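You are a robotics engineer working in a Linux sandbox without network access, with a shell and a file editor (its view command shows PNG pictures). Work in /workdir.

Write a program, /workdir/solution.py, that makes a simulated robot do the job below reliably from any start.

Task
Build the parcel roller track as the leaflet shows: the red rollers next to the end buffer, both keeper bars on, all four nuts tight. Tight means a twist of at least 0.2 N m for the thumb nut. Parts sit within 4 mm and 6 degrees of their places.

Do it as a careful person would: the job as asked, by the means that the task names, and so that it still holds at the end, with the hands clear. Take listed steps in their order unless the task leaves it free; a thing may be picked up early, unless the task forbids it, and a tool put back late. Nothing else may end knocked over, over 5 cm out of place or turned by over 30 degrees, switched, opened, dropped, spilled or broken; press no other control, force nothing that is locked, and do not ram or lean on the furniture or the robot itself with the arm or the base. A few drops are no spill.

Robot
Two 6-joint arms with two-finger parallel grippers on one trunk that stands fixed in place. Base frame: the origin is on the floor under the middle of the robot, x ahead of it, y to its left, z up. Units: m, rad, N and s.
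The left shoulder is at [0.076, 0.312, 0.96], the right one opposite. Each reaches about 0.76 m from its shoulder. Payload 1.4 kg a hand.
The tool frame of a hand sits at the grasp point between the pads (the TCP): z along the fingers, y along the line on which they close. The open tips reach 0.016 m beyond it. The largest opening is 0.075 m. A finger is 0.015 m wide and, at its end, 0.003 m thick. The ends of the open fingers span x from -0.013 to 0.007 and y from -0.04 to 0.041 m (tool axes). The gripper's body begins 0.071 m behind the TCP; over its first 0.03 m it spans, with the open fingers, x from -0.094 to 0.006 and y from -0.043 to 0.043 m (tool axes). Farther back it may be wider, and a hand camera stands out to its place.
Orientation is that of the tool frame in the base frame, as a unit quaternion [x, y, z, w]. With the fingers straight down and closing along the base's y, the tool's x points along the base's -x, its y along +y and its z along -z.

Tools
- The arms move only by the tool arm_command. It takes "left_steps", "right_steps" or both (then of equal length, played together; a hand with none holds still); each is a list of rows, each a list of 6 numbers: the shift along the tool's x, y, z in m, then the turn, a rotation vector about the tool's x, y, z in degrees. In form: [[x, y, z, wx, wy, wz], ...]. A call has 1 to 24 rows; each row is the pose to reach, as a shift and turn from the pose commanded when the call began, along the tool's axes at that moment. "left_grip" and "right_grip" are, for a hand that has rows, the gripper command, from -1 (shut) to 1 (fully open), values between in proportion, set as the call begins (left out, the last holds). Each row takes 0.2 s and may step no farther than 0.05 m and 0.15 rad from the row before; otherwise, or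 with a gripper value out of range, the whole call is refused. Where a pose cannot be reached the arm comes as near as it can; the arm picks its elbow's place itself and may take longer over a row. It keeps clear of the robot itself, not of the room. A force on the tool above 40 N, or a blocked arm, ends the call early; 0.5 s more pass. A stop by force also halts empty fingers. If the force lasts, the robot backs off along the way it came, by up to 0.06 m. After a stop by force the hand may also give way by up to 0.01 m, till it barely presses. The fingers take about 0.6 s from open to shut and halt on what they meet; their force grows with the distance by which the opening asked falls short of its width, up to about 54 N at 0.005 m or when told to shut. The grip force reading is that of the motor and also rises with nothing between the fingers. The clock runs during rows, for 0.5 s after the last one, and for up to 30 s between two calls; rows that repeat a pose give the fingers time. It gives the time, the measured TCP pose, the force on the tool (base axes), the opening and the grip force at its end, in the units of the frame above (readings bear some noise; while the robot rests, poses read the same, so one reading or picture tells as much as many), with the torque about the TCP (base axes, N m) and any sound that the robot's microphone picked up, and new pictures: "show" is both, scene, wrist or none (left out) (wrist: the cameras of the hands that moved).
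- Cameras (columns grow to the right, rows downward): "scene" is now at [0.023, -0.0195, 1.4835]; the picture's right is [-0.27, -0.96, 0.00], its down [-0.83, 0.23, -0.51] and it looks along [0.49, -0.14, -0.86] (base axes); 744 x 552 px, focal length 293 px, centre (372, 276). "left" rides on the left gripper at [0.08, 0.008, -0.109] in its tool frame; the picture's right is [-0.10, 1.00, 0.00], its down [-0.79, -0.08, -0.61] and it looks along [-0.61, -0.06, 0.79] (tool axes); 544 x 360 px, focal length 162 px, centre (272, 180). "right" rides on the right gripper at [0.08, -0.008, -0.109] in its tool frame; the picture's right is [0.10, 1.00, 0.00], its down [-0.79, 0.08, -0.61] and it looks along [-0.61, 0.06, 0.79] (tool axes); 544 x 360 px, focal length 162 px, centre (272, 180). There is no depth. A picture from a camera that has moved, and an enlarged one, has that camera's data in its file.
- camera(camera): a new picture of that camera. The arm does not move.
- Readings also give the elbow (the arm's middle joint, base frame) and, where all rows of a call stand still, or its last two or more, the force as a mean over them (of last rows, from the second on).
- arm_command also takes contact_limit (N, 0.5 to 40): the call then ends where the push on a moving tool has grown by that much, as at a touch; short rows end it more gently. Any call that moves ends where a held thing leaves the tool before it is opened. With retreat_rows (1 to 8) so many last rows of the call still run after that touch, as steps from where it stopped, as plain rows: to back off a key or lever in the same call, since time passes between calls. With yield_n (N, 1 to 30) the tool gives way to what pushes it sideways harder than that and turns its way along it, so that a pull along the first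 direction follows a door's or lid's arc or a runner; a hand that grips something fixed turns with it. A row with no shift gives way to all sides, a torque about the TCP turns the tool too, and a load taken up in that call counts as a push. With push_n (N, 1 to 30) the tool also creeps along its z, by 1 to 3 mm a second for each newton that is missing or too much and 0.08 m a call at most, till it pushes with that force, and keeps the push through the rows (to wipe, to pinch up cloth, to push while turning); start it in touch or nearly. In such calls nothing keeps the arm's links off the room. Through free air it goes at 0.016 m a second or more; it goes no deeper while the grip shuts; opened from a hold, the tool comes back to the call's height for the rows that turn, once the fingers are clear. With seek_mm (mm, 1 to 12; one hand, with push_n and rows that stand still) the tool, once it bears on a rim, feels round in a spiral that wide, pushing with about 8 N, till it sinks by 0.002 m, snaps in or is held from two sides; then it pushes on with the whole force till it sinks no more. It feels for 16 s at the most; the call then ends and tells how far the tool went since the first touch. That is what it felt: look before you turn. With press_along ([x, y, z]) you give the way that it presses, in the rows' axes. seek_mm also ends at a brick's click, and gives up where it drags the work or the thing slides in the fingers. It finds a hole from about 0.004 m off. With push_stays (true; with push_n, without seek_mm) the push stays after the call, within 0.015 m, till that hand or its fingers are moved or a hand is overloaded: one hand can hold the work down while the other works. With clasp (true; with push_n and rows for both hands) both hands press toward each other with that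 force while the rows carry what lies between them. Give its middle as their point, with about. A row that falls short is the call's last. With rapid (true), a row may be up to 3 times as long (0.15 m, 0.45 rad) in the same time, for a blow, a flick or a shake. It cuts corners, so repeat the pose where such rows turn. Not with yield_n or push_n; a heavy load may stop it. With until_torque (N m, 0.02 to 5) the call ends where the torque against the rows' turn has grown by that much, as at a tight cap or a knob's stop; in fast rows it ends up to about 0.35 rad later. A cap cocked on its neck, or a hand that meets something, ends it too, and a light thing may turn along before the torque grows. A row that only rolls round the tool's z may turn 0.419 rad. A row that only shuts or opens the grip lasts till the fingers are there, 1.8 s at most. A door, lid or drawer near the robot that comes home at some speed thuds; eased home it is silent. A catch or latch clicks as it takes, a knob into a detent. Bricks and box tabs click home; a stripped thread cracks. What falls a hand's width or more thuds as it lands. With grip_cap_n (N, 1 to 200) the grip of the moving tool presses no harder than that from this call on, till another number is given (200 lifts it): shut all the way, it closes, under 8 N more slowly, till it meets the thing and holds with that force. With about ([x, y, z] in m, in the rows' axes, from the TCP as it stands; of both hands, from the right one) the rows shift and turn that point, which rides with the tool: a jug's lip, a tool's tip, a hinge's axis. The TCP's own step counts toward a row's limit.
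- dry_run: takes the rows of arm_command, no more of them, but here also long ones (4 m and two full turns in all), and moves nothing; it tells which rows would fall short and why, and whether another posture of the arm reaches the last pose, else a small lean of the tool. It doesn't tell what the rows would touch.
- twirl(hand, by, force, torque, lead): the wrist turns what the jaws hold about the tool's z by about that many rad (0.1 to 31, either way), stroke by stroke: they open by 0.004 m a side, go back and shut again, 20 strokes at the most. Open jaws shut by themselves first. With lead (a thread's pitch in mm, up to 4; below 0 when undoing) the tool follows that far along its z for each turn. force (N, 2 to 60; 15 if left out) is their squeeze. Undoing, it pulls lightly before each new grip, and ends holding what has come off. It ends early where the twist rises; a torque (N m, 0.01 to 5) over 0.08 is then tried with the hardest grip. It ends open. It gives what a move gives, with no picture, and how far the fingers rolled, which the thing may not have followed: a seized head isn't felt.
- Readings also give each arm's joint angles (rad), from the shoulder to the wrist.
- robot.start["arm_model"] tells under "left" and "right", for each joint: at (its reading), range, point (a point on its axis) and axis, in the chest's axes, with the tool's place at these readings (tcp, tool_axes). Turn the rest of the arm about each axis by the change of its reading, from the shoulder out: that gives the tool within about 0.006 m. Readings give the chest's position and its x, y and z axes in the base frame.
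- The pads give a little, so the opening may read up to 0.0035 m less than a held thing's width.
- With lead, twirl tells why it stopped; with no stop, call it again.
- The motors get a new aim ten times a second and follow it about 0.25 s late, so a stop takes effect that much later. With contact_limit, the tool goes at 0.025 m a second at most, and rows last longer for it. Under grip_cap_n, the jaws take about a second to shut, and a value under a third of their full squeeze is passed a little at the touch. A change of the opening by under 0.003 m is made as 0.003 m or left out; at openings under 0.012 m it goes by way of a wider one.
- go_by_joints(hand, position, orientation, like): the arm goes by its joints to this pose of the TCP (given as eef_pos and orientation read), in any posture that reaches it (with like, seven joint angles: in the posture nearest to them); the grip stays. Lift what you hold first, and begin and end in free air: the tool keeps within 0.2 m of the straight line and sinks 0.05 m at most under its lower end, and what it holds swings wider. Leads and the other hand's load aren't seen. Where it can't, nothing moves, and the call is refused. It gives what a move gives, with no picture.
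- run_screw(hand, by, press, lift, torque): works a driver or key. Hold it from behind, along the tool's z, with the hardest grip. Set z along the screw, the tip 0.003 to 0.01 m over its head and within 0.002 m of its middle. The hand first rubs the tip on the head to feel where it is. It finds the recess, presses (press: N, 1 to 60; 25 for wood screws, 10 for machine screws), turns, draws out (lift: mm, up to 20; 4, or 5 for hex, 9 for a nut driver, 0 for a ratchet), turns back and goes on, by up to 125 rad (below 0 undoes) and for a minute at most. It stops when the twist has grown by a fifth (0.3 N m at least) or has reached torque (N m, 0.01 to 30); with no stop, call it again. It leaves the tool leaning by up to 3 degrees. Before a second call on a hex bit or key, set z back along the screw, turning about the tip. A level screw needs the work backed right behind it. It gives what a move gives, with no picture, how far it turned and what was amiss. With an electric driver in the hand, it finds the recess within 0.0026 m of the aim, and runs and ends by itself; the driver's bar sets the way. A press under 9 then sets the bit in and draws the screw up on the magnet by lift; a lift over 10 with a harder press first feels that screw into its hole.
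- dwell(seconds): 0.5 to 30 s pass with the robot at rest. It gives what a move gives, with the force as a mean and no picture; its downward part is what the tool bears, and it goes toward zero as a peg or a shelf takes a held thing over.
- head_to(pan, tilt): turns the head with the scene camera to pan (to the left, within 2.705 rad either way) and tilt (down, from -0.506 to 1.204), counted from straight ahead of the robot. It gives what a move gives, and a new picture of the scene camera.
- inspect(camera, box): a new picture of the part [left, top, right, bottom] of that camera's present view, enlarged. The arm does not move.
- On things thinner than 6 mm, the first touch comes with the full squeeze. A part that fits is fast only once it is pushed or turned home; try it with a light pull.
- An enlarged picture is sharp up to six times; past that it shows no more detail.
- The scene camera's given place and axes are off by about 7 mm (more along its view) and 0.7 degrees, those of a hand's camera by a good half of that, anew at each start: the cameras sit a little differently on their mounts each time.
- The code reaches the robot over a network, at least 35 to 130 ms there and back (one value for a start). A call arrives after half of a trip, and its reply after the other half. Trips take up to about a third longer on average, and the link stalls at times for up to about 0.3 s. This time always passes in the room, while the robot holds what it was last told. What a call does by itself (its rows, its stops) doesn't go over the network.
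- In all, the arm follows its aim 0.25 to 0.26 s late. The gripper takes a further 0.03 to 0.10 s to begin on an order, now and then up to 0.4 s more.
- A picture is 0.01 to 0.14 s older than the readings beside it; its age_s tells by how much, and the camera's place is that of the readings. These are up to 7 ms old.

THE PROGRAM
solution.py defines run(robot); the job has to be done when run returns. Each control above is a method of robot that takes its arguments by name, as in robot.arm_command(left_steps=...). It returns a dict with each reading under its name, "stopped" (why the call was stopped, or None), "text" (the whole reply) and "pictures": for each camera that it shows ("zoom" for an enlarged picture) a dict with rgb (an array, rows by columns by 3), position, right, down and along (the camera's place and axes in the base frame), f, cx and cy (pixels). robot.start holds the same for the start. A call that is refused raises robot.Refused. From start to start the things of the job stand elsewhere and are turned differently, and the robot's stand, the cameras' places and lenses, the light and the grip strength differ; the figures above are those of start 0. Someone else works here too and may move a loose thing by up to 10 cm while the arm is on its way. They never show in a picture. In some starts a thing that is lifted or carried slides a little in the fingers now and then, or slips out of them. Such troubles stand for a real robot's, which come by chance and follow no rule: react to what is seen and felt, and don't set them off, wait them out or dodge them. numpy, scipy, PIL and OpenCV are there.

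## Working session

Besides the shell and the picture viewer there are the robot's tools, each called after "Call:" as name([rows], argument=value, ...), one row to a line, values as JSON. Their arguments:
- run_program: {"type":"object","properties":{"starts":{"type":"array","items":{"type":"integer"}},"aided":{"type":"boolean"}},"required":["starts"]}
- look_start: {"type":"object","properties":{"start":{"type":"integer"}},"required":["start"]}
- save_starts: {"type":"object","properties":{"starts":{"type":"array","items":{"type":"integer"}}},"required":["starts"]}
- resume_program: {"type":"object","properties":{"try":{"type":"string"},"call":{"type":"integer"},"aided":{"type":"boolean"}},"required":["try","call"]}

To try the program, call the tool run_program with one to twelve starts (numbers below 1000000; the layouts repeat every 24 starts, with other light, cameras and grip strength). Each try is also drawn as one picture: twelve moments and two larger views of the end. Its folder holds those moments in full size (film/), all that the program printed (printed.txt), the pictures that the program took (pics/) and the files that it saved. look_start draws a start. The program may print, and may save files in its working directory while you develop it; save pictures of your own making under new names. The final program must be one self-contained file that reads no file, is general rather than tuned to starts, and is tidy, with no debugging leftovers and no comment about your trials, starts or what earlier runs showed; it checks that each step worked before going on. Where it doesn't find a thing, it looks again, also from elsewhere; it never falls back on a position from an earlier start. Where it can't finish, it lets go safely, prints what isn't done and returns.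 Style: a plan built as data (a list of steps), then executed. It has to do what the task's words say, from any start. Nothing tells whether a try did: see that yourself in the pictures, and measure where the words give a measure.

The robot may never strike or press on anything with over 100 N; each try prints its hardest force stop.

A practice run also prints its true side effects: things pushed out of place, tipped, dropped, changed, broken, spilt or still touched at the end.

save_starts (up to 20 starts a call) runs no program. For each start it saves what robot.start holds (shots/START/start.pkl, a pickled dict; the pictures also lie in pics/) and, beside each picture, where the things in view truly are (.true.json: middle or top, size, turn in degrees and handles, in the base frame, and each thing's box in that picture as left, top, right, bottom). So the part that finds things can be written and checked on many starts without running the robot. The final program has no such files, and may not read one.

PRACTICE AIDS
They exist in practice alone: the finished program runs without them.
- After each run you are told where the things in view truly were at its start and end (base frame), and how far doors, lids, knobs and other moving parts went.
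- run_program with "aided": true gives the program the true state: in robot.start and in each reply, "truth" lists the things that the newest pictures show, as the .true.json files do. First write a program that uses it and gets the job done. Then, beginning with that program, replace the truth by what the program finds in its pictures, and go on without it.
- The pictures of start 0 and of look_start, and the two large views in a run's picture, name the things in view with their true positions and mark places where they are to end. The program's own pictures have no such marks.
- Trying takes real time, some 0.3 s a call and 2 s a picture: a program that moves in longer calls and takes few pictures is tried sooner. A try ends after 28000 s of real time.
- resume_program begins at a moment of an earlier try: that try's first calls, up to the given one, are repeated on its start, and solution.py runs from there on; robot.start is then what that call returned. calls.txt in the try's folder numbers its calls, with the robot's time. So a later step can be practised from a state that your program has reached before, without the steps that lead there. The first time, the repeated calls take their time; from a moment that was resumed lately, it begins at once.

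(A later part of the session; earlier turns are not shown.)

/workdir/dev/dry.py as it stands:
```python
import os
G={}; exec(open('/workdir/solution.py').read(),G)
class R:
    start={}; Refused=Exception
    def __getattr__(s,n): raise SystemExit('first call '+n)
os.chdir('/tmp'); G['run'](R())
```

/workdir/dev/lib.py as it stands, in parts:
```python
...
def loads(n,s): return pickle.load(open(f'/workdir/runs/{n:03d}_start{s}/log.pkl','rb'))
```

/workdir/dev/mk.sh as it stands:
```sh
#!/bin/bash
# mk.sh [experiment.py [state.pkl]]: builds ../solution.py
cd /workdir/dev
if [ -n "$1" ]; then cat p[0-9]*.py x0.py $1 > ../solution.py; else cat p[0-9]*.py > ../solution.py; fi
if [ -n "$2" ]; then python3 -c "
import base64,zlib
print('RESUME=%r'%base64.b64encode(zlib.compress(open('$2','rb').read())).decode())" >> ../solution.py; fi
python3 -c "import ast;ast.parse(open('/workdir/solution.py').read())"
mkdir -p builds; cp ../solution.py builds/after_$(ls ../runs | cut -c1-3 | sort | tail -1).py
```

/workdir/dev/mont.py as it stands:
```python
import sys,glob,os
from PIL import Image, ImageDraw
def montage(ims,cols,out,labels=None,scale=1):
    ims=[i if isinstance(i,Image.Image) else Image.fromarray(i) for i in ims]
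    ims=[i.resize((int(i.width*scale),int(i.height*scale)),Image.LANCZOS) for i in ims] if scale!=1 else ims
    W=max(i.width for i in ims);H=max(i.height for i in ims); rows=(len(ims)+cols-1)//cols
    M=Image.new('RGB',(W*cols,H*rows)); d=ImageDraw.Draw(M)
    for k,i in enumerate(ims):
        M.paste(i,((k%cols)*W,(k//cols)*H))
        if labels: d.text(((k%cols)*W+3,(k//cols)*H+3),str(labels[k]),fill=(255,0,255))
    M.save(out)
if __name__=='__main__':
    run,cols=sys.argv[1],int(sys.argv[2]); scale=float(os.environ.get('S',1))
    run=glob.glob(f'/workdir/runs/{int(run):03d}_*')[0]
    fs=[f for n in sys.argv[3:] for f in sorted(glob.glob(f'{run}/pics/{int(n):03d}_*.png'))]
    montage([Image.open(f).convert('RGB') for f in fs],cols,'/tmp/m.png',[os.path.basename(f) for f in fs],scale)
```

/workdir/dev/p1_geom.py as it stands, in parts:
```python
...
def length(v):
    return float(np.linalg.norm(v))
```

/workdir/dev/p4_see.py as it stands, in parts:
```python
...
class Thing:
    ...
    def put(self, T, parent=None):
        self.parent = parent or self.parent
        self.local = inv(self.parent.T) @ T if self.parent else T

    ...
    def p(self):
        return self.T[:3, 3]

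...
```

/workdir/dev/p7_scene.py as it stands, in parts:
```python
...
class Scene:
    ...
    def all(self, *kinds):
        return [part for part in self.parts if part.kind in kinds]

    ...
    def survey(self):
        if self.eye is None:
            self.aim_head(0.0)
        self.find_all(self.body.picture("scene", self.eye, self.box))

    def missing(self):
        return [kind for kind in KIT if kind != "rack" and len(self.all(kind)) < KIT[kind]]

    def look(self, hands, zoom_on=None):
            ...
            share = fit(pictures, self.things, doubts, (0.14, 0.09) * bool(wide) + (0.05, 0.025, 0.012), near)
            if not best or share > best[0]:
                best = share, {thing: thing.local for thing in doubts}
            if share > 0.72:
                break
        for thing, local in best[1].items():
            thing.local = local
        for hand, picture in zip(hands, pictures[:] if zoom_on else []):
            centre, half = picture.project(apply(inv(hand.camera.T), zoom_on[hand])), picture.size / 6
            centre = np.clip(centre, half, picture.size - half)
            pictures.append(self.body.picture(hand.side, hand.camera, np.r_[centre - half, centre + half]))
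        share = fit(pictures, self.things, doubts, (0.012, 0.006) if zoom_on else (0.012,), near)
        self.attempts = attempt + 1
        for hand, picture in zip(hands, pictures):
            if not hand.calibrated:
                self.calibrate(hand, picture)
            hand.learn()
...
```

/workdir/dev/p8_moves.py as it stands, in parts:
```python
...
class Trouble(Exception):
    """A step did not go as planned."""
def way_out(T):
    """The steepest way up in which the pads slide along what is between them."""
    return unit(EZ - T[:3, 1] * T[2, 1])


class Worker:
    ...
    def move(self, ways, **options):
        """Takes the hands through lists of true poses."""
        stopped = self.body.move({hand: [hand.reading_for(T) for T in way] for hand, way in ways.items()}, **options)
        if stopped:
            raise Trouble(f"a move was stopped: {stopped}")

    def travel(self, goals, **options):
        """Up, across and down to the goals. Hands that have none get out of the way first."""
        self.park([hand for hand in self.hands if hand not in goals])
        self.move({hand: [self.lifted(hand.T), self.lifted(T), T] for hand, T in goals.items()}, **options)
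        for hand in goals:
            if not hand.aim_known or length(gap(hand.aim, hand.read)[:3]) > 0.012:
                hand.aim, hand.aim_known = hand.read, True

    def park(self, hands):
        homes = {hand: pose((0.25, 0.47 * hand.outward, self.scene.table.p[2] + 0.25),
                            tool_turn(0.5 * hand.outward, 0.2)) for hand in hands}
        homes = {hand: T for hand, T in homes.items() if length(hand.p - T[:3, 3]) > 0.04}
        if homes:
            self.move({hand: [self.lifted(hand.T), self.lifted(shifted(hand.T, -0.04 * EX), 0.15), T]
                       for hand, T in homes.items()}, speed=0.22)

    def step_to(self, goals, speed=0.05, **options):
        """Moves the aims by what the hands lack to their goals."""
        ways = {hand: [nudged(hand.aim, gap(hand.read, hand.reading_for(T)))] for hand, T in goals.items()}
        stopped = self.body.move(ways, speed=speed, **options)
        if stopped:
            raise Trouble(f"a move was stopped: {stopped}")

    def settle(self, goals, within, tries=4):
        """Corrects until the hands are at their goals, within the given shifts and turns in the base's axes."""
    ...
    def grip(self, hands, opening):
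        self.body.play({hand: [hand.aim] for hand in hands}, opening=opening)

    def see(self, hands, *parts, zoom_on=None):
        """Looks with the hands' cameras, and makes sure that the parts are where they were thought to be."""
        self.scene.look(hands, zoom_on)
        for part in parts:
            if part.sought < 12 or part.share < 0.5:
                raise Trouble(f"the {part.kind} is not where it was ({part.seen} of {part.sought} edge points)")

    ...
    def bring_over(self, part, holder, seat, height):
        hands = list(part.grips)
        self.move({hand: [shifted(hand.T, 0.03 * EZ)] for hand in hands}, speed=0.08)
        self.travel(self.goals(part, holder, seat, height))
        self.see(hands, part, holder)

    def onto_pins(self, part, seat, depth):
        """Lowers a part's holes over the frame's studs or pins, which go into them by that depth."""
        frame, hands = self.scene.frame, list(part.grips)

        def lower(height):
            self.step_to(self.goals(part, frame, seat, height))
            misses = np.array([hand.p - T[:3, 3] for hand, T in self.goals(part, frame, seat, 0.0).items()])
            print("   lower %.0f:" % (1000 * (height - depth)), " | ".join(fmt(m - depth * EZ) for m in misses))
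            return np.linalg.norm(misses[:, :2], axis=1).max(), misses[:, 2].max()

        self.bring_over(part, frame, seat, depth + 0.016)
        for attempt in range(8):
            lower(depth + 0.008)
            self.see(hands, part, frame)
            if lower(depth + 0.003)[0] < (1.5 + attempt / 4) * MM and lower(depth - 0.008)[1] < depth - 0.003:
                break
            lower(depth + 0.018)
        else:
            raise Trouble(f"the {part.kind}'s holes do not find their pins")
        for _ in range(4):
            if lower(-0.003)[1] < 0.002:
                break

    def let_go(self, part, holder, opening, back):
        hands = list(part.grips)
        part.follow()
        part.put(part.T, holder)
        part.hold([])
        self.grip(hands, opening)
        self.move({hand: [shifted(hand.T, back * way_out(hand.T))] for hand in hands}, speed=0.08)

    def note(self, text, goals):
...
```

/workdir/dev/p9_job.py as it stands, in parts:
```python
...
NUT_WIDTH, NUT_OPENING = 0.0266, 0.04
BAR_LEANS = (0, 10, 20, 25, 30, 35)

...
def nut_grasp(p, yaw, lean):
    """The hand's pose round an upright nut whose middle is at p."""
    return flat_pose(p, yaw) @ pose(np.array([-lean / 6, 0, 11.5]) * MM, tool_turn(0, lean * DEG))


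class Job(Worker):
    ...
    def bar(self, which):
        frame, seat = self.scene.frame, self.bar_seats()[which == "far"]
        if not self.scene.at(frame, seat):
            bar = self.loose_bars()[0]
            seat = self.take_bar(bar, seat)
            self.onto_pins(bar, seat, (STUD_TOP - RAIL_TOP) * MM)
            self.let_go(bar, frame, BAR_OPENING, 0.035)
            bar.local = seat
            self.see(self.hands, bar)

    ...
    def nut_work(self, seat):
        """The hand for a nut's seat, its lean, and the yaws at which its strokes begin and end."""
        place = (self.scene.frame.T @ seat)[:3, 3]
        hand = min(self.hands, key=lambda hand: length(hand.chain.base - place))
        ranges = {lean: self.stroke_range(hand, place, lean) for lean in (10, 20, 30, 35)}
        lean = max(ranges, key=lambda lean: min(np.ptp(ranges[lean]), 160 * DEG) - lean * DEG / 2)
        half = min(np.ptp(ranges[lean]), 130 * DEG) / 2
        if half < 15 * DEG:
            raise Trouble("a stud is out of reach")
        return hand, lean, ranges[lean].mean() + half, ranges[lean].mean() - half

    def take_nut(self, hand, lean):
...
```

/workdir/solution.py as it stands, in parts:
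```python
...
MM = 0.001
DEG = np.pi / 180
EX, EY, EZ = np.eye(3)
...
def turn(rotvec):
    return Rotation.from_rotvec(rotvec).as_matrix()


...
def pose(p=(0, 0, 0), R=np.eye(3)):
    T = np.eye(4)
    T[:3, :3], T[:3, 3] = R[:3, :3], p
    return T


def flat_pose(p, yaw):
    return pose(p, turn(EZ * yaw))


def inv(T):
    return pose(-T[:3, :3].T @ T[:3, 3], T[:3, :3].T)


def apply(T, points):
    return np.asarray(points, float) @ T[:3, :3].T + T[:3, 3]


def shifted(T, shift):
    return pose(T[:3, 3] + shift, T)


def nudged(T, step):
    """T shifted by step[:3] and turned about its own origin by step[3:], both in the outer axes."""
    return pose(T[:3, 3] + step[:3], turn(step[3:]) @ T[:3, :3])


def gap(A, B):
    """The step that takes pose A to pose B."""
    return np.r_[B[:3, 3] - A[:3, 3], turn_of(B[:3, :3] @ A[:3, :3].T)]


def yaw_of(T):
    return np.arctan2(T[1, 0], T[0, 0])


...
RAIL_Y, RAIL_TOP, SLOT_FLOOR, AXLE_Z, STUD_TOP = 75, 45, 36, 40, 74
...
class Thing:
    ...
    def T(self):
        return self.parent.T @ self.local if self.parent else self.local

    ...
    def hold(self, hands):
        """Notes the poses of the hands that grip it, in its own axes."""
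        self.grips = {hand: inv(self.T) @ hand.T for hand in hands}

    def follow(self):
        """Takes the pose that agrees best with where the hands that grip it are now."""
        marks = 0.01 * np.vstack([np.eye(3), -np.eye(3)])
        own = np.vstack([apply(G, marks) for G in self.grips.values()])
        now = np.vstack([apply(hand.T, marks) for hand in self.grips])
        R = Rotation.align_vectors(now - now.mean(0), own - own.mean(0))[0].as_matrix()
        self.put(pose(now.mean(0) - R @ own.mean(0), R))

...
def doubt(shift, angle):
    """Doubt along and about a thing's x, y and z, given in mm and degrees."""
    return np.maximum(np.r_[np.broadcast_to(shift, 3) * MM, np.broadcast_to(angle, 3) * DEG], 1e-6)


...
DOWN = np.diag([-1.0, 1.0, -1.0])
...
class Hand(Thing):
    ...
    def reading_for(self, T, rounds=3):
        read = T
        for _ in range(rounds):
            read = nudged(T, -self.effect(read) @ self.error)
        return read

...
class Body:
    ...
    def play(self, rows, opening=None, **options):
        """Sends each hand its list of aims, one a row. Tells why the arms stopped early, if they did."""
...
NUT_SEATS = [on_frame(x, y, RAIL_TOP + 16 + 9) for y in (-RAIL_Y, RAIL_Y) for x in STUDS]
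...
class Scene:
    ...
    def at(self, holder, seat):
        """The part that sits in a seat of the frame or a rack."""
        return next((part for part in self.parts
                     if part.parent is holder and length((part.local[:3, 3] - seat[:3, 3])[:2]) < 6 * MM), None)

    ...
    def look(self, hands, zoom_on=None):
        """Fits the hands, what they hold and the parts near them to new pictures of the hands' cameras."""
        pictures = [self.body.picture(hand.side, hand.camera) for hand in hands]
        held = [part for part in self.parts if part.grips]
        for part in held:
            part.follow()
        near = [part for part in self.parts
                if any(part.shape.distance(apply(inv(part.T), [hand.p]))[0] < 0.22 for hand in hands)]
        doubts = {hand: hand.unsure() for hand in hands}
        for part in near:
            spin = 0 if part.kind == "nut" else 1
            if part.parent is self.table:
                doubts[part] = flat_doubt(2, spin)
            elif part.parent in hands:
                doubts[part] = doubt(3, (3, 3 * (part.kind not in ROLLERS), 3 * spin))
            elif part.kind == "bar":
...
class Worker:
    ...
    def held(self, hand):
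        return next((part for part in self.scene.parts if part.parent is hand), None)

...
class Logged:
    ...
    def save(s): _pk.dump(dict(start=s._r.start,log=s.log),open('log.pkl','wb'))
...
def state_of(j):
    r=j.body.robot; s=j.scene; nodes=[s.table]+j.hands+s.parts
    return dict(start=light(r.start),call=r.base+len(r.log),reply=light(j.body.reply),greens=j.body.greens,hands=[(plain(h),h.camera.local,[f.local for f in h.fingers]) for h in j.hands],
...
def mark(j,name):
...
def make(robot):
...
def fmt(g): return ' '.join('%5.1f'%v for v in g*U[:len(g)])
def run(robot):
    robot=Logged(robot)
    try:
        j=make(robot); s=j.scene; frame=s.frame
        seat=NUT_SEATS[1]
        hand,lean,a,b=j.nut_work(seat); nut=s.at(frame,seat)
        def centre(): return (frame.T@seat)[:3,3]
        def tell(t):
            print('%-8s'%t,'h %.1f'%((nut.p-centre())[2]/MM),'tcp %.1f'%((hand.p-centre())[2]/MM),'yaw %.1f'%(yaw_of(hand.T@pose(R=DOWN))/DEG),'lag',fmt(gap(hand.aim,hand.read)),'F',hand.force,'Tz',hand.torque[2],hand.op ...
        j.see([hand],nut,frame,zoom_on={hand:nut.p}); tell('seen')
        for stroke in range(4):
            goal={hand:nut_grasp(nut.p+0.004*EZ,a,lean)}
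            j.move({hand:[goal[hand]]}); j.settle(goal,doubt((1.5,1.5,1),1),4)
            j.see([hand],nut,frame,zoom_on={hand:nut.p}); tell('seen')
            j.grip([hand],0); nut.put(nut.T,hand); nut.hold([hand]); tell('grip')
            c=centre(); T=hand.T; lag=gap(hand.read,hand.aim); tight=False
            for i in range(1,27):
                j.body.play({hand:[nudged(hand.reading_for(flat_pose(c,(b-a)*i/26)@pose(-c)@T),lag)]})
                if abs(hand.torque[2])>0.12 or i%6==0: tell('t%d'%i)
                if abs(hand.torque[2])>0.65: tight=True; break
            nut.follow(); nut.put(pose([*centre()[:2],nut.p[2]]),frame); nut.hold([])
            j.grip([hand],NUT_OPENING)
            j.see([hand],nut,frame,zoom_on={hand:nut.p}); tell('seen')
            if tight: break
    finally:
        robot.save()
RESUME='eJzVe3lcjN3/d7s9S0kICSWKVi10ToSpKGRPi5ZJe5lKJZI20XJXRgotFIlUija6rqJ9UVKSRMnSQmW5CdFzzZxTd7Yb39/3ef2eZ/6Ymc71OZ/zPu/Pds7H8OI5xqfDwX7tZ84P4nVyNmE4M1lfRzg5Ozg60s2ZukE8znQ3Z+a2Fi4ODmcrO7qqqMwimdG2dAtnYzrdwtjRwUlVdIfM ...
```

Call:
resume_program(try="015_start0", call=388)

```text
start 0: the program ran to its end; ended at 587 s after 100 calls; force stops 0; side effects: none; picture: runs/016_start0/film.png
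truly, at the start (base frame, m): steel roller middle [0.572, 0.327, 0.765], turned -100.0 degrees; steel roller middle [0.564, 0.283, 0.765], turned -100.0 degrees; steel roller middle [0.549, 0.194, 0.765], turned -100.0 degrees; steel roller middle [0.611, -0.401, 0.765], turned -77.0 degrees; steel roller middle [0.632, -0.489, 0.765], turned -77.0 degrees; steel roller middle [0.642, -0.533, 0.765], turned -77.0 degrees; brake roller middle [0.556, 0.239, 0.765], turned -100.0 degrees; brake roller middle [0.622, -0.445, 0.765], turned -77.0 degrees; keeper bar middle [0.353, -0.084, 0.748], turned -93.0 degrees; keeper bar middle [0.412, -0.099, 0.748], turned -94.0 degrees; end buffer middle [0.677, -0.297, 0.765], turned -171.0 degrees; thumb nut middle [0.389, 0.169, 0.749], turned -17.0 degrees; thumb nut middle [0.402, 0.253, 0.749], turned -78.0 degrees; thumb nut middle [0.447, -0.409, 0.749], turned -70.0 degrees; thumb nut middle [0.382, -0.408, 0.749], turned -25.0 degrees; pen tray middle [0.02, 0.686, 0.854], turned -44.0 degrees
truly, at the end (base frame, m): steel roller middle [0.489, -0.032, 0.78], turned -90.0 degrees; steel roller middle [0.488, 0.013, 0.78], turned -90.0 degrees; steel roller middle [0.488, 0.058, 0.78], turned -90.0 degrees; steel roller middle [0.489, -0.166, 0.78], turned -89.0 degrees; steel roller middle [0.489, -0.077, 0.78], turned -90.0 degrees; steel roller middle [0.488, -0.121, 0.78], turned -89.0 degrees; brake roller middle [0.49, -0.211, 0.78], turned -89.0 degrees; brake roller middle [0.49, -0.256, 0.78], turned -90.0 degrees; keeper bar middle [0.563, -0.098, 0.793], turned -90.0 degrees; keeper bar middle [0.412, -0.099, 0.793], turned -90.0 degrees; end buffer middle [0.677, -0.297, 0.765], turned -171.0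 degrees; thumb nut middle [0.389, 0.169, 0.749], turned -17.0 degrees; thumb nut middle [0.402, 0.253, 0.749], turned -78.0 degrees; thumb nut middle [0.447, -0.409, 0.749], turned -70.0 degrees; thumb nut middle [0.414, -0.286, 0.81], turned 24.0 degrees; track frame middle [0.488, -0.113, 0.777], turned -90.0 degrees
   0.5  -3.1  -0.3   0.1   0.5 F [ 1.3 -0.2  0.5] Tz 0.04 0.0252 []
t12      h 1.4 tcp 15.8 yaw 13.2 lag   2.5  -1.0  -3.2  -0.9  -0.0   0.5 F [-0.5 -0.2  0. ] Tz 0.04 0.0252 []
t18      h 1.4 tcp 15.9 yaw -16.9 lag   2.9  -2.9  -3.2  -1.5  -0.3   0.3 F [ 4.5 -1.  -0.2] Tz 0.05 0.0252 []
t24      h 0.8 tcp 15.2 yaw -47.0 lag   1.9  -5.1  -4.0  -1.8   0.1   0.3 F [-0.6  0.2  0.1] Tz 0.02 0.0252 []
seen     h 0.8 tcp 17.6 yaw -57.4 lag   1.6  -2.4  -1.6  -0.8  -0.1   0.2 F [-1.  -0.2 -0.1] Tz 0.0 0.0401 []
seen     h 0.8 tcp 16.1 yaw 72.6 lag   2.1  -0.7  -2.0  -0.3  -0.1  -0.1 F [ 1.1  0.  -0.8] Tz -0.05 0.0401 []
grip     h 0.8 tcp 15.9 yaw 72.4 lag  -1.1   0.1  -2.3  -0.0   0.7  -0.1 F [-0.5 -0.2  1. ] Tz -0.02 0.0258 []
t6       h 0.8 tcp 15.9 yaw 43.3 lag   0.4  -0.4  -2.3  -0.2   0.4   0.8 F [-3.   0.5  0.3] Tz 0.06 0.0258 []
t12      h 0.5 tcp 15.7 yaw 13.1 lag   1.8  -1.1  -2.5  -0.8   0.1   0.4 F [-0.2 -1.1  0.8] Tz 0.04 0.0258 []
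t18      h 0.3 tcp 15.4 yaw -16.8 lag   2.0  -3.4  -2.9  -1.3   0.1   0.4 F [-0.9 -1.5 -1.1] Tz 0.04 0.0258 []
t24      h 0.2 tcp 15.2 yaw -46.6 lag   1.4  -4.5  -3.1  -1.7   0.3   0.6 F [ 1.7 -1.2 -0.1] Tz -0.02 0.0258 []
seen     h 0.6 tcp 15.5 yaw -57.3 lag   1.4  -1.8  -3.0  -0.8   0.1   0.1 F [ 1.6 -0.3 -0.5] Tz 0.01 0.0399 []
seen     h 0.3 tcp 14.9 yaw 72.5 lag   2.3  -0.4  -2.8  -0.3   0.1  -0.2 F [ 2.4  0.2 -0.2] Tz 0.0 0.0399 []
grip     h 0.3 tcp 14.8 yaw 72.2 lag   0.0   0.4  -3.0   0.0   0.6  -0.4 F [ 0.3  0.7 -0.9] Tz -0.02 0.026 []
t6       h -0.0 tcp 14.5 yaw 43.4 lag   1.9  -0.5  -3.2  -0.1  -0.0   0.7 F [ 1.9 -1.4 -0.4] Tz 0.11 0.026 []
t12      h -0.2 tcp 14.2 yaw 13.5 lag   2.5  -0.8  -3.5  -0.6  -0.3   0.7 F [ 3.7 -0.5 -0.1] Tz 0.09 0.026 []
t17      h -0.2 tcp 14.2 yaw -11.1 lag   2.5  -3.6  -3.6  -1.0  -0.2   1.1 F [ 0.6 -1.8 -1.2] Tz 0.18 0.026 []
t18      h 0.2 tcp 14.6 yaw -15.6 lag   2.5  -4.3  -3.2  -1.1  -0.3   1.6 F [ 1.3  0.3 -2. ] Tz 0.15 0.026 []
t19      h -0.1 tcp 14.2 yaw -20.0 lag   2.2  -4.2  -3.6  -1.3  -0.2   2.1 F [-0.9 -3.  -0.4] Tz 0.31 0.026 []
t20      h -0.2 tcp 14.1 yaw -24.6 lag   2.3  -4.8  -3.7  -1.4  -0.3   2.6 F [-0.3 -2.5 -0.5] Tz 0.4 0.026 []
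t21      h -0.2 tcp 14.2 yaw -28.8 lag   2.2  -4.0  -3.6  -1.4  -0.3   3.4 F [ 1.6 -3.3  0.6] Tz 0.57 0.026 []
t22      h -0.1 tcp 14.3 yaw -33.5 lag   2.3  -6.0  -3.5  -1.6  -0.4   3.7 F [ 4.6 -0.9  0.2] Tz 0.68 0.026 []
seen     h 0.1 tcp 14.8 yaw -36.9 lag   2.3  -2.6  -3.6  -0.8  -0.1   0.5 F [ 1.5 -0.9 -0.6] Tz 0.03 0.0399 []
```

```bash
cd /workdir/dev && python3 - <<'EOF'
s=open('p8_moves.py').read()
a=s.index('    def onto_pins'); b=s.index('    def let_go')
s=s[:a]+'''    def misses(self, part, seat):
        """How far the hands are from holding the part in its seat on the frame: sideways and upward."""
        misses = np.array([hand.p - T[:3, 3] for hand, T in self.goals(part, self.scene.frame, seat, 0.0).items()])
        print("   %.0f miss" % self.body.reply.get("time", 0), " | ".join(fmt(m) for m in misses), *[h.force for h in part.grips])
        return np.linalg.norm(misses[:, :2], axis=1).max(), misses[:, 2].max()

    def onto_pins(self, part, seat, depth):
        """Lowers a part until its holes have caught the studs or pins, whose tips it meets that high over its seat."""
        frame, hands = self.scene.frame, list(part.grips)

        def lower(height):
            self.step_to(self.goals(part, frame, seat, depth + height))
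            return self.misses(part, seat)

        self.bring_over(part, frame, seat, depth + 0.016)
        for attempt in range(8):
            lower(0.008)
            self.see(hands, part, frame)
            if lower(0.003)[0] < (1.5 + attempt / 4) * MM and lower(-0.008)[1] < depth - 0.0035:
                return
            self.move({hand: [T] for hand, T in self.goals(part, frame, seat, depth + 0.02).items()}, speed=0.05)
        raise Trouble(f"the {part.kind} does not go onto its pins")

    def slide_down(self, part, seat):
        """Works a part down its pins, level and with a small shake, since it can catch on the way."""
        frame, hands, rows = self.scene.frame, list(part.grips), np.arange(1, 25)
        shake = np.c_[4 * np.sin(rows * 2 * np.pi / 5), 3 * np.sin(rows * 2 * np.pi / 12.5), 0 * rows] * MM
        shake *= np.minimum(1, (24 - rows) / 5)[:, None]
        height = self.misses(part, seat)[1]
        for _ in range(8):
            goals = self.goals(part, frame, seat, max(-0.003, height - 0.014))
            steps = {hand: gap(hand.read, hand.reading_for(T)) for hand, T in goals.items()}
            self.body.play({hand: [shifted(nudged(hand.aim, step * min(1, k / 14)), v) for k, v in zip(rows, shake)]
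                            for hand, step in steps.items()})
            before, height = height, self.misses(part, seat)[1]
            if height < 0.003:
                return
            if before - height < 0.003:
                self.move({hand: [T] for hand, T in self.goals(part, frame, seat, height + 0.006).items()}, speed=0.05)
                self.see(hands, part, frame)
                height = self.misses(part, seat)[1]
        raise Trouble(f"the {part.kind} sticks on its pins")

'''+s[b:]
s=s.replace("        self.move({hand: [shifted(hand.T, back * way_out(hand.T))] for hand in hands}, speed=0.08)\n","        self.withdraw(hands, back)\n\n    def withdraw(self, hands, back):\n        self.move({hand: [shifted(hand.T, back * way_out(hand.T))] for hand in hands}, speed=0.08)\n")
open('p8_moves.py','w').write(s)

s=open('p9_job.py').read()
s=s.replace("(STUD_TOP - RAIL_TOP) * MM)\n","(STUD_TOP - RAIL_TOP) * MM)\n            self.slide_down(bar, seat)\n")
s=s.replace("[-lean / 6, 0, 11.5]","[-lean / 6, 0, 15.5]")
s=s.replace("min(np.ptp(ranges[lean]), 160 * DEG) - lean * DEG / 2)","min(np.ptp(ranges[lean]), 190 * DEG) - lean * DEG / 2)").replace("half = min(np.ptp(ranges[lean]), 130 * DEG) / 2","half = min(np.ptp(ranges[lean]), 180 * DEG) / 2")
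s+='''
    def nut(self, index):
        frame, seat = self.scene.frame, NUT_SEATS[index]
        hand, lean, begin, end = self.nut_work(seat)
        print("nut", index, hand.side, lean, begin / DEG, end / DEG)
        nut = self.scene.at(frame, seat)
        if nut:
            self.travel({hand: nut_grasp(nut.p + 0.03 * EZ, begin, lean)}, opening=NUT_OPENING)
        else:
            nut = self.take_nut(hand, lean)
            spin = begin - yaw_of(frame.T @ seat @ nut.grips[hand] @ pose(R=DOWN))
            self.onto_pins(nut, seat @ flat_pose((0, 0, 0), spin), (STUD_TOP - RAIL_TOP - 16) * MM)
            self.let_go(nut, frame, NUT_OPENING, 0.002)
            nut.local = shifted(seat, EZ * (nut.local - seat)[2, 3])
        self.screw_down(hand, nut, seat, lean, begin, end)
        self.withdraw([hand], 0.035)

    def screw_down(self, hand, nut, seat, lean, begin, end):
        """Turns a nut stroke by stroke until it sits on the bar and stands a firm twist."""
        def arc(first, last, rise=0.0):
            yaws = np.linspace(first, last, int(abs(last - first) / 0.27) + 2)[1:]
            return [hand.reading_for(nut_grasp(nut.p + rise * EZ, yaw, lean)) for yaw in yaws]

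        def yaw():
            return yaw_of(hand.T @ pose(R=DOWN))

        def height():
            return (nut.local - seat)[2, 3]

        free, turned, snug = [0.1], 0.0, False
        for stroke in range(80):
            if stroke < 2 or stroke % 4 == 0 or snug:
                self.see([hand], nut, zoom_on={hand: nut.p} if snug else None)
            print("  %.0f stroke" % self.body.reply.get("time", 0), stroke, "h %.1f" % (height() / MM), "off", fmt(gap(nut_grasp(nut.p, begin, lean), hand.T)))
            self.settle({hand: nut_grasp(nut.p, begin, lean)}, doubt((2.5, 2.5, 1.5), 2), 3)
            start = hand.aim
            self.grip([hand], 0)
            if abs(hand.opening - NUT_WIDTH) > 0.004:
                raise Trouble("the fingers did not shut on the nut")
            tight = snug and self.twist(hand, nut, np.median(free) + TWIST)
            snug = not tight and bool(self.body.move({hand: arc(yaw(), end, -0.001)}, until_torque=0.2))
            print("    ", "TIGHT" if tight else "snug" if snug else "", "yaw %.0f" % (yaw() / DEG), "Tz", hand.torque[2], "lag", fmt(gap(hand.aim, hand.read)), hand.force, self.body.reply["stopped"])
            free += [] if snug else [hand.torque[2]]
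            self.grip([hand], NUT_OPENING)
            if tight:
                return
            turned += begin - yaw()
            sunk = np.clip(PITCH * (begin - yaw()) / (2 * np.pi), 0, max(height(), 0))
            nut.local = shifted(nut.local, -sunk * EZ)
            if turned > 2 * np.pi * 10:
                break
            if stroke < 1:
                self.see([hand], nut)
            self.body.move({hand: arc(yaw(), begin, 0.002)[:-1] + [shifted(start, -sunk * EZ)]})
        raise Trouble("a nut does not get tight")

    def twist(self, hand, nut, torque):
        """Turns a nut on in small steps. Tells whether the twist reached that torque."""
        for _ in range(7):
            centre = apply(hand.aim @ inv(hand.T), nut.p)
            self.body.play({hand: [pose(centre, turn(-EZ * 5 * DEG)) @ pose(-centre) @ hand.aim]})
            print("      twist", hand.torque[2], fmt(gap(hand.aim, hand.read)))
            if hand.torque[2] > torque:
                return True
        return False
'''
s=s.replace("BAR_LEANS =","PITCH = 0.001\nTWIST = 0.42        # N m beyond the arm's own friction: twice what the leaflet asks\nBAR_LEANS =")
open('p9_job.py','w').write(s)
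EOF
cat > e11.py <<'EOF'
def run(robot):
    robot=Logged(robot)
    try:
        j=make(robot); s=j.scene; frame=s.frame
        j.withdraw([j.hands[1]],0.035)
        j.nut(2); mark(j,'nut2')
        j.nut(1); mark(j,'nut1')
    finally:
        robot.save()
EOF
python3 - <<'EOF'
import subprocess
# state at the end of run 016
src=open('/workdir/runs/016_start0/solution.py').read().replace("    finally:\n        robot.save()","        _pk.dump(state_of(j),open('/workdir/runs/016_start0/state_end.pkl','wb')); print(state_of(j)['call'])\n    finally:\n        robot.save()")
open('/tmp/s.py','w').write(src)
EOF
SRC=/tmp/s.py python3 replay.py 16 0 | tail -1; tail -1 ../runs/016_start0/calls.txt; ./mk.sh e11.py ../runs/016_start0/state_end.pkl; python3 dry.py
```

```text
488
488 586.7 s inspect
first call arm_command
```

Call:
resume_program(try="016_start0", call=488)

```text
start 0: the program crashed; ended at 648 s after 49 calls; force stops 0; side effects: track nut is still touched; picture: runs/017_start0/film.png
truly, at the start (base frame, m): steel roller middle [0.572, 0.327, 0.765], turned -100.0 degrees; steel roller middle [0.564, 0.283, 0.765], turned -100.0 degrees; steel roller middle [0.549, 0.194, 0.765], turned -100.0 degrees; steel roller middle [0.611, -0.401, 0.765], turned -77.0 degrees; steel roller middle [0.632, -0.489, 0.765], turned -77.0 degrees; steel roller middle [0.642, -0.533, 0.765], turned -77.0 degrees; brake roller middle [0.556, 0.239, 0.765], turned -100.0 degrees; brake roller middle [0.622, -0.445, 0.765], turned -77.0 degrees; keeper bar middle [0.353, -0.084, 0.748], turned -93.0 degrees; keeper bar middle [0.412, -0.099, 0.748], turned -94.0 degrees; end buffer middle [0.677, -0.297, 0.765], turned -171.0 degrees;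 thumb nut middle [0.389, 0.169, 0.749], turned -17.0 degrees; thumb nut middle [0.402, 0.253, 0.749], turned -78.0 degrees; thumb nut middle [0.447, -0.409, 0.749], turned -70.0 degrees; thumb nut middle [0.382, -0.408, 0.749], turned -25.0 degrees; pen tray middle [0.02, 0.686, 0.854], turned -44.0 degrees
truly, at the end (base frame, m): steel roller middle [0.489, -0.032, 0.78], turned -90.0 degrees; steel roller middle [0.488, 0.013, 0.78], turned -90.0 degrees; steel roller middle [0.488, 0.058, 0.78], turned -90.0 degrees; steel roller middle [0.489, -0.166, 0.78], turned -89.0 degrees; steel roller middle [0.489, -0.077, 0.78], turned -90.0 degrees; steel roller middle [0.488, -0.121, 0.78], turned -89.0 degrees; brake roller middle [0.49, -0.211, 0.78], turned -89.0 degrees; brake roller middle [0.49, -0.256, 0.78], turned -90.0 degrees; keeper bar middle [0.563, -0.098, 0.793], turned -90.0 degrees; keeper bar middle [0.412, -0.099, 0.793], turned -90.0 degrees; end buffer middle [0.677, -0.297, 0.765], turned -171.0 degrees; thumb nut middle [0.389, 0.169, 0.749], turned -17.0 degrees; thumb nut middle [0.554, 0.087, 0.837], turned -32.0 degrees; thumb nut middle [0.447, -0.409, 0.749], turned -70.0 degrees; thumb nut middle [0.414, -0.286, 0.81], turned 24.0 degrees; roller rest middle [0.557, 0.261, 0.754], turned -100.0 degrees
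nut 2 left 35 45.0 -85.0
  598 at grasp l off  -0.3  -0.3   0.5   0.0  -0.2   0.1 | lag  -1.4  -0.1   0.9  -0.2  -0.2   0.0 F [-0.5  0.3  1.6] open 0.0403
   604 miss   0.8  -1.3  21.4 [ 6.6 -3.6 -0.1]
   608 miss  -0.6   0.2  15.1 [ 2.  -0.5  0.7]
   609 miss  -0.2   1.4  10.3 [-4.2  2.1  3.5]
   611 miss   1.2   0.4  26.2 [-2.8  1.6 -0.2]
   612 miss   1.0  -3.8  22.2 [ 3.8 -3.   0.4]
   614 miss  -2.0   0.3  25.8 [-2.1  1.6 -1.1]
   615 miss   1.6  -0.2  18.0 [ 5.4 -3.1  0.6]
   616 miss   0.4  -0.1  10.9 [-5.3  3.8  1.1]
   618 miss   1.4  -0.7  27.9 [ 6.7 -3.7 -0.2]
   620 miss  -1.6  -1.3  17.2 [ 7.1 -5.4  0.5]
   621 miss   0.8   1.4  12.8 [ 0.2 -2.3  6.5]
   623 miss   0.9  -0.9  28.2 [ 7.  -3.6  0. ]
   626 miss  -0.3   0.1  16.0 [-5.   2.8 -0.1]
   627 miss   1.8  -1.3  12.6 [ 2.1 -2.3  5. ]
   629 miss   0.3   0.2  26.6 [ 2.1 -2.4  0.8]
   633 miss  -0.3   0.8  15.9 [-4.3  3.7 -0.1]
   634 miss   1.4  -1.0  10.9 [ 1.1 -0.7  3.9]
   636 miss   4.4  -2.1  32.9 [ 2.9 -2.3  0.4]
   639 miss  -1.2   1.3  12.3 [ 3.2 -2.1  1.4]
   640 miss  -0.4  -1.2  11.4 [-3.4  3.   1.8]
   642 miss  -0.5   0.4  23.6 [-7.7  6.7 -1.4]
   646 miss   0.0  -1.3  16.2 [ 6.9 -4.6  0.4]
   646 miss   0.3   0.4  11.2 [ 2.2 -2.4  3.7]
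Traceback (most recent call last):
  File "solution.py", line 1562, in run
    j.nut(2); mark(j,'nut2')
    ~~~~~^^^
  File "solution.py", line 1466, in nut
    self.onto_pins(nut, seat @ flat_pose((0, 0, 0), spin), (STUD_TOP - RAIL_TOP - 16) * MM)
    ~~~~~~~~~~~~~~^^^^^^^^^^^^^^^^^^^^^^^^^^^^^^^^^^^^^^^^^^^^^^^^^^^^^^^^^^^^^^^^^^^^^^^^^
  File "solution.py", line 1176, in onto_pins
    raise Trouble(f"the {part.kind} does not go onto its pins")
<run_path>.Trouble: the nut does not go onto its pins
```

```bash
cd /workdir/runs; grep -v MARK 017_start0/printed.txt | cut -c1-130 | head -30
```

```text
nut 2 left 35 45.0 -85.0
  598 at grasp l off  -0.3  -0.3   0.5   0.0  -0.2   0.1 | lag  -1.4  -0.1   0.9  -0.2  -0.2   0.0 F [-0.5  0.3  1.6] open 0.0403
   604 miss   0.8  -1.3  21.4 [ 6.6 -3.6 -0.1]
   608 miss  -0.6   0.2  15.1 [ 2.  -0.5  0.7]
   609 miss  -0.2   1.4  10.3 [-4.2  2.1  3.5]
   611 miss   1.2   0.4  26.2 [-2.8  1.6 -0.2]
   612 miss   1.0  -3.8  22.2 [ 3.8 -3.   0.4]
   614 miss  -2.0   0.3  25.8 [-2.1  1.6 -1.1]
   615 miss   1.6  -0.2  18.0 [ 5.4 -3.1  0.6]
   616 miss   0.4  -0.1  10.9 [-5.3  3.8  1.1]
   618 miss   1.4  -0.7  27.9 [ 6.7 -3.7 -0.2]
   620 miss  -1.6  -1.3  17.2 [ 7.1 -5.4  0.5]
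   621 miss   0.8   1.4  12.8 [ 0.2 -2.3  6.5]
   623 miss   0.9  -0.9  28.2 [ 7.  -3.6  0. ]
   626 miss  -0.3   0.1  16.0 [-5.   2.8 -0.1]
   627 miss   1.8  -1.3  12.6 [ 2.1 -2.3  5. ]
   629 miss   0.3   0.2  26.6 [ 2.1 -2.4  0.8]
   633 miss  -0.3   0.8  15.9 [-4.3  3.7 -0.1]
   634 miss   1.4  -1.0  10.9 [ 1.1 -0.7  3.9]
   636 miss   4.4  -2.1  32.9 [ 2.9 -2.3  0.4]
   639 miss  -1.2   1.3  12.3 [ 3.2 -2.1  1.4]
   640 miss  -0.4  -1.2  11.4 [-3.4  3.   1.8]
   642 miss  -0.5   0.4  23.6 [-7.7  6.7 -1.4]
   646 miss   0.0  -1.3  16.2 [ 6.9 -4.6  0.4]
   646 miss   0.3   0.4  11.2 [ 2.2 -2.4  3.7]
Traceback (most recent call last):
```

```bash
cd /workdir/dev && V=1 MAG=1.3 python3 replay.py 17 0 1 3 6 10 | grep look
```

```text
   look 1 call 4 look ['  4.8  10.6   4.2  -0.4   0.4   0.6'] 0.6550976138828634 8
   look 2 call 10 look ['  1.5   1.8   0.4  -0.3  -0.5  -0.4'] 0.7496382054992764 1
   look 3 call 12 look ['  0.5   4.4  -1.0   0.1  -0.1  -0.0'] 0.7245337159253945 8
   look 4 call 17 look [' -1.1  -2.5   0.5   0.2  -0.0  -0.1'] 0.7297687861271677 1
   look 5 call 21 look ['  0.3  -0.5   0.2  -0.2   0.1  -0.1'] 0.7323529411764705 1
   look 6 call 26 look ['  0.6  -0.3   1.7  -0.0   0.1  -0.0'] 0.7220630372492837 1
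   look 7 call 31 look ['  0.5   0.7  -0.4   0.1   0.0   0.1'] 0.7254623044096729 8
   look 8 call 36 look [' -0.5   0.3  -1.4   0.1   0.2   0.0'] 0.7090395480225988 8
   look 9 call 41 look ['  0.1   0.0   0.4   0.0  -0.2   0.1'] 0.7122905027932961 8
   look 10 call 46 look [' -0.2  -0.4  -0.9  -0.1   0.2  -0.1'] 0.686030428769018 8
```

View /tmp/m.png

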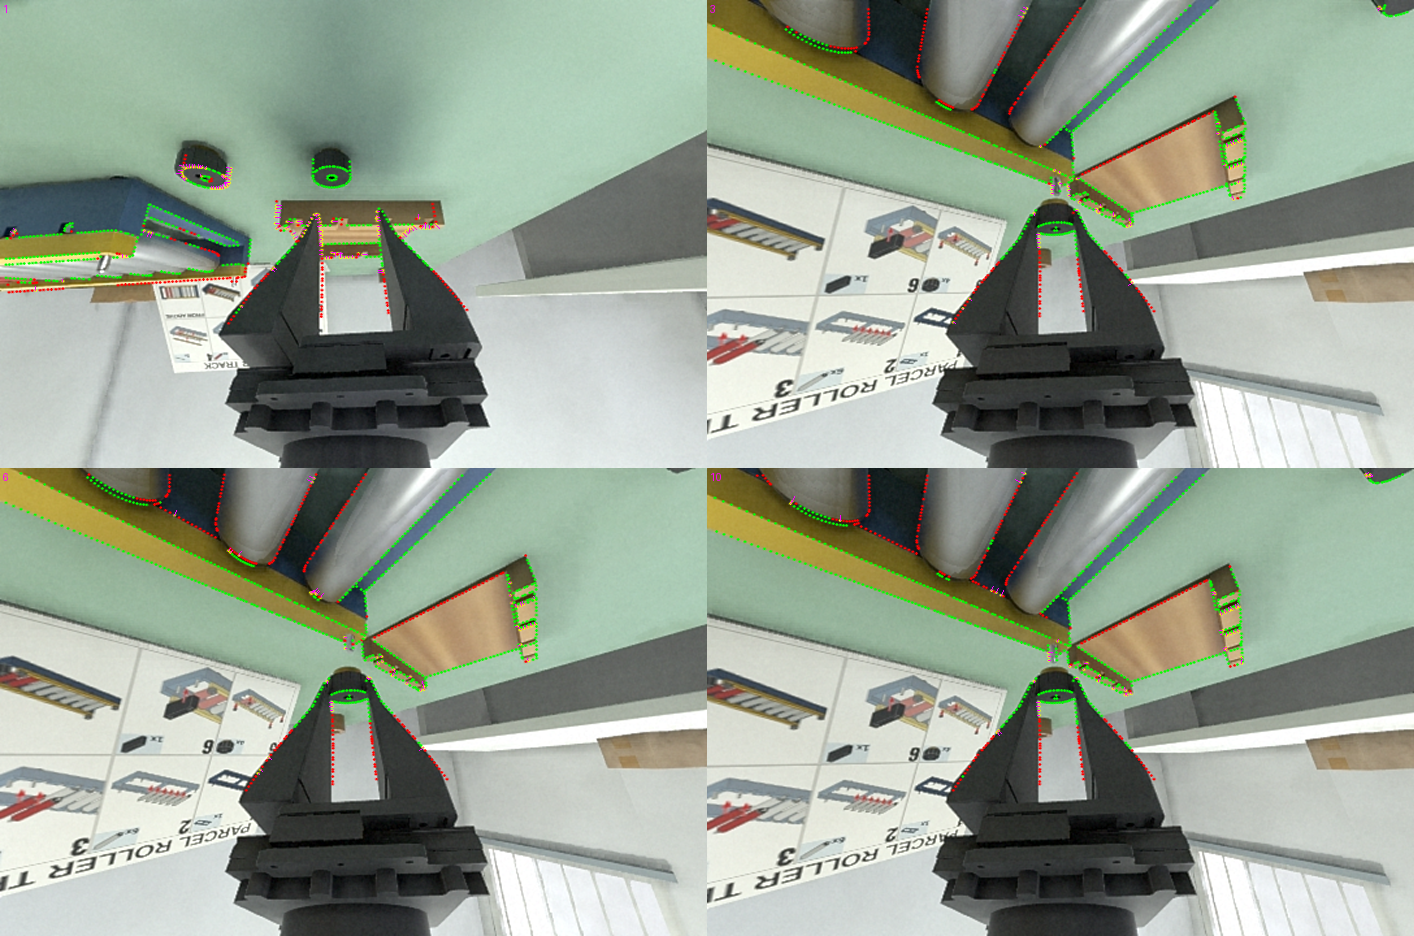

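```bash
cd /workdir/dev && python3 - <<'EOF'
src=open('/workdir/runs/017_start0/solution.py').read()
src=src.replace("    finally:\n        robot.save()","    finally:\n        n=j.held(j.hands[0]); print('END',fmt(n.p-(frame.T@NUT_SEATS[2])[:3,3]), frame.p, yaw_of(frame.T)/DEG, j.hands[0].camera.local[:3,3]); robot.save()")
src=src.replace("        for part in held:\n            part.hold(part.grips)\n","        for part in held:\n            part.hold(part.grips); print('LOCAL',fmt(part.local[:3,3]),part.T[:3,2],fmt(np.sqrt(np.diag(part.cov))),part.seen,part.sought, 'frame',fmt(self.frame.p))\n")
src=src.replace("        part.follow()\n\n    def goals","        part.follow(); print('TAKEN',fmt(part.local[:3,3]))\n\n    def goals")
open('/tmp/s.py','w').write(src)
EOF
SRC=/tmp/s.py python3 replay.py 17 0 2>&1 | grep -E "END|LOCAL|TAKEN"; ls ../runs/017_start0/pics | head -30; python3 - <<'EOF'
import cv2,glob
fs=sorted(glob.glob('/workdir/runs/017_start0/pics/*left.png'))
a=cv2.imread(fs[0])[90:170,225:295]; b=cv2.imread(fs[2])[120:200,235:305]
import numpy as np
z=sorted(glob.glob('/workdir/runs/016_start0/pics/*zoom.png'))
c=cv2.imread(z[0])[60:330,140:400]; d=cv2.imread(z[-1])[60:330,140:400]
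cv2.imwrite('/tmp/m.png',np.hstack([cv2.resize((255*(x/255)**0.6).astype(np.uint8),(360,400),interpolation=cv2.INTER_CUBIC) for x in (a,b,c,d)]))
EOF
```

```text
TAKEN   3.1  -0.0  16.1
LOCAL   2.1   0.1  15.6 [-0.0002  0.0143  0.9999]   2.5   1.7   1.0   2.0   1.7   0.0 31 31 frame 497.3 -118.8 739.3
LOCAL   2.2   0.0  15.5 [-0.0089  0.0006  1.    ]   2.5   1.6   1.0   2.0   1.7   0.0 31 31 frame 497.4 -115.6 739.3
LOCAL   2.1  -0.1  15.5 [-0.0136  0.0083  0.9999]   2.6   1.6   1.0   2.0   1.7   0.0 32 32 frame 497.8 -115.3 739.3
LOCAL   2.1   0.0  15.7 [0.0106 0.0018 0.9999]   2.5   1.7   1.0   2.1   1.7   0.0 31 31 frame 497.9 -115.3 739.3
LOCAL   2.0   0.1  15.6 [-0.01    0.0039  0.9999]   2.5   1.6   1.0   2.0   1.7   0.0 31 31 frame 497.7 -115.4 739.3
LOCAL   2.0   0.2  15.6 [-0.0093  0.003   1.    ]   2.5   1.6   1.0   2.1   1.7   0.0 31 31 frame 497.5 -115.7 739.3
LOCAL   1.9   0.1  15.7 [-0.0018  0.0015  1.    ]   2.5   1.6   1.0   2.1   1.7   0.0 31 31 frame 497.7 -115.8 739.3
LOCAL   2.0   0.0  15.6 [-0.0177  0.0092  0.9998]   2.5   1.6   1.0   2.1   1.7   0.0 31 31 frame 497.6 -115.7 739.3
LOCAL   2.0   0.1  15.7 [ 0.0034 -0.0004  1.    ]   2.5   1.6   1.0   2.0   1.7   0.0 31 31 frame 497.8 -115.8 739.3
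END  -4.5   0.7  26.4 [ 0.4978 -0.1158  0.7393] -89.63727758410252 [ 0.0823  0.0113 -0.1084]
541_zoom.json
541_zoom.png
545_left.json
545_left.png
552_left.json
552_left.png
554_left.json
554_left.png
559_left.json
559_left.png
563_left.json
563_left.png
568_left.json
568_left.png
573_left.json
573_left.png
579_left.json
579_left.png
584_left.json
584_left.png
589_left.json
589_left.png
```

View /tmp/m.png

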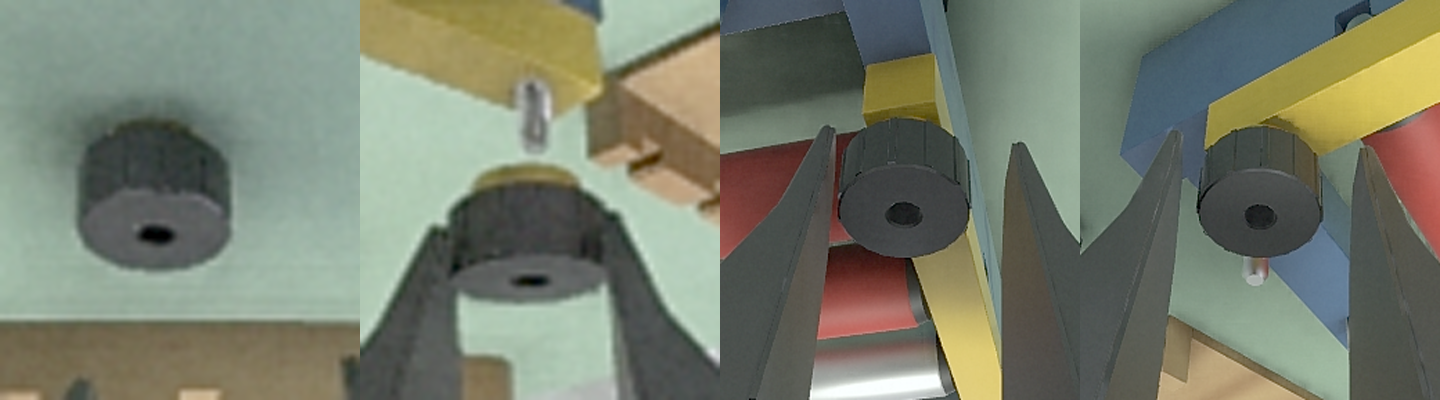

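```bash
cd /workdir/dev && sed -i 's#centre, half = picture.project(apply(inv(hand.camera.T), zoom_on\[hand\])), picture.size / 6#centre, half = picture.project(apply(inv(hand.camera.T), zoom_on[hand])), picture.size / 9#' p7_scene.py && cat > e12.py <<'EOF'
def run(robot):
    robot=Logged(robot)
    try:
        j=make(robot); s=j.scene; frame=s.frame
        j.withdraw([j.hands[1]],0.035); j.park(j.hands); s.survey(); print(s.missing(),[(p.kind,p.parent.kind) for p in s.parts]); frame=s.frame; mark(j,'surveyed')
        hand=j.hands[0]; seat=NUT_SEATS[2]
        nut=max((n for n in s.all('nut')),key=lambda n:n.p[1])
        def look(t,p=None):
            s.look([hand],{hand:nut.p if p is None else p})
            tr=min((x for x in j.body.reply.get('truth',[]) if x.get('name')=='thumb nut'),key=lambda x:length(np.array(x['middle'])-nut.p),default=None) if isinstance(j.body.reply.get('truth'),list) else j.body.reply.get('truth')
            print(t,'nut-frame',fmt(nut.p-frame.p),'in hand',fmt(apply(inv(hand.T),nut.p)),nut.seen,nut.sought,tr and tr.get('middle'))
        for lean in (10,25,35):
            j.travel({hand:nut_grasp(nut.p+0.03*EZ,0,lean)},opening=NUT_OPENING); look('hover%d'%lean)
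            j.step_to({hand:nut_grasp(nut.p,0,lean)}); j.settle({hand:nut_grasp(nut.p,0,lean)},doubt(1.5,1.5),2); look('grasp')
            j.grip([hand],0); nut.put(nut.T,hand); nut.hold([hand]); look('shut')
            if lean<35: j.let_go(nut,s.table,NUT_OPENING,0.03)
        for yaw in (45,-20):
            turned=seat@flat_pose((0,0,0),yaw*DEG-yaw_of(frame.T@seat@nut.grips[hand]@pose(R=DOWN)))
            j.bring_over(nut,frame,turned,0.029); j.step_to(j.goals(nut,frame,turned,0.019)); look('over',nut.p-0.008*EZ)
    finally:
        robot.save()
EOF
./mk.sh e12.py ../runs/016_start0/state_end.pkl; python3 dry.py; python3 - <<'EOF'
from lib import *
L=loads(7,0); print(L['log'][1]['reply']['truth'][:2] if isinstance(L['log'][1]['reply']['truth'],list) else type(L['log'][1]['reply']['truth']))
EOF
```

```text
[{'name': 'steel roller', 'centre': [0.572, 0.327, 0.765], 'size': [0.028, 0.028, 0.164], 'yaw': -100.0, 'tilt': 90, 'foot_top_z': [0.748, 0.781]}, {'name': 'steel roller', 'centre': [0.564, 0.283, 0.765], 'size': [0.028, 0.028, 0.164], 'yaw': -100.0, 'tilt': 90, 'foot_top_z': [0.748, 0.781]}]first call arm_command
```

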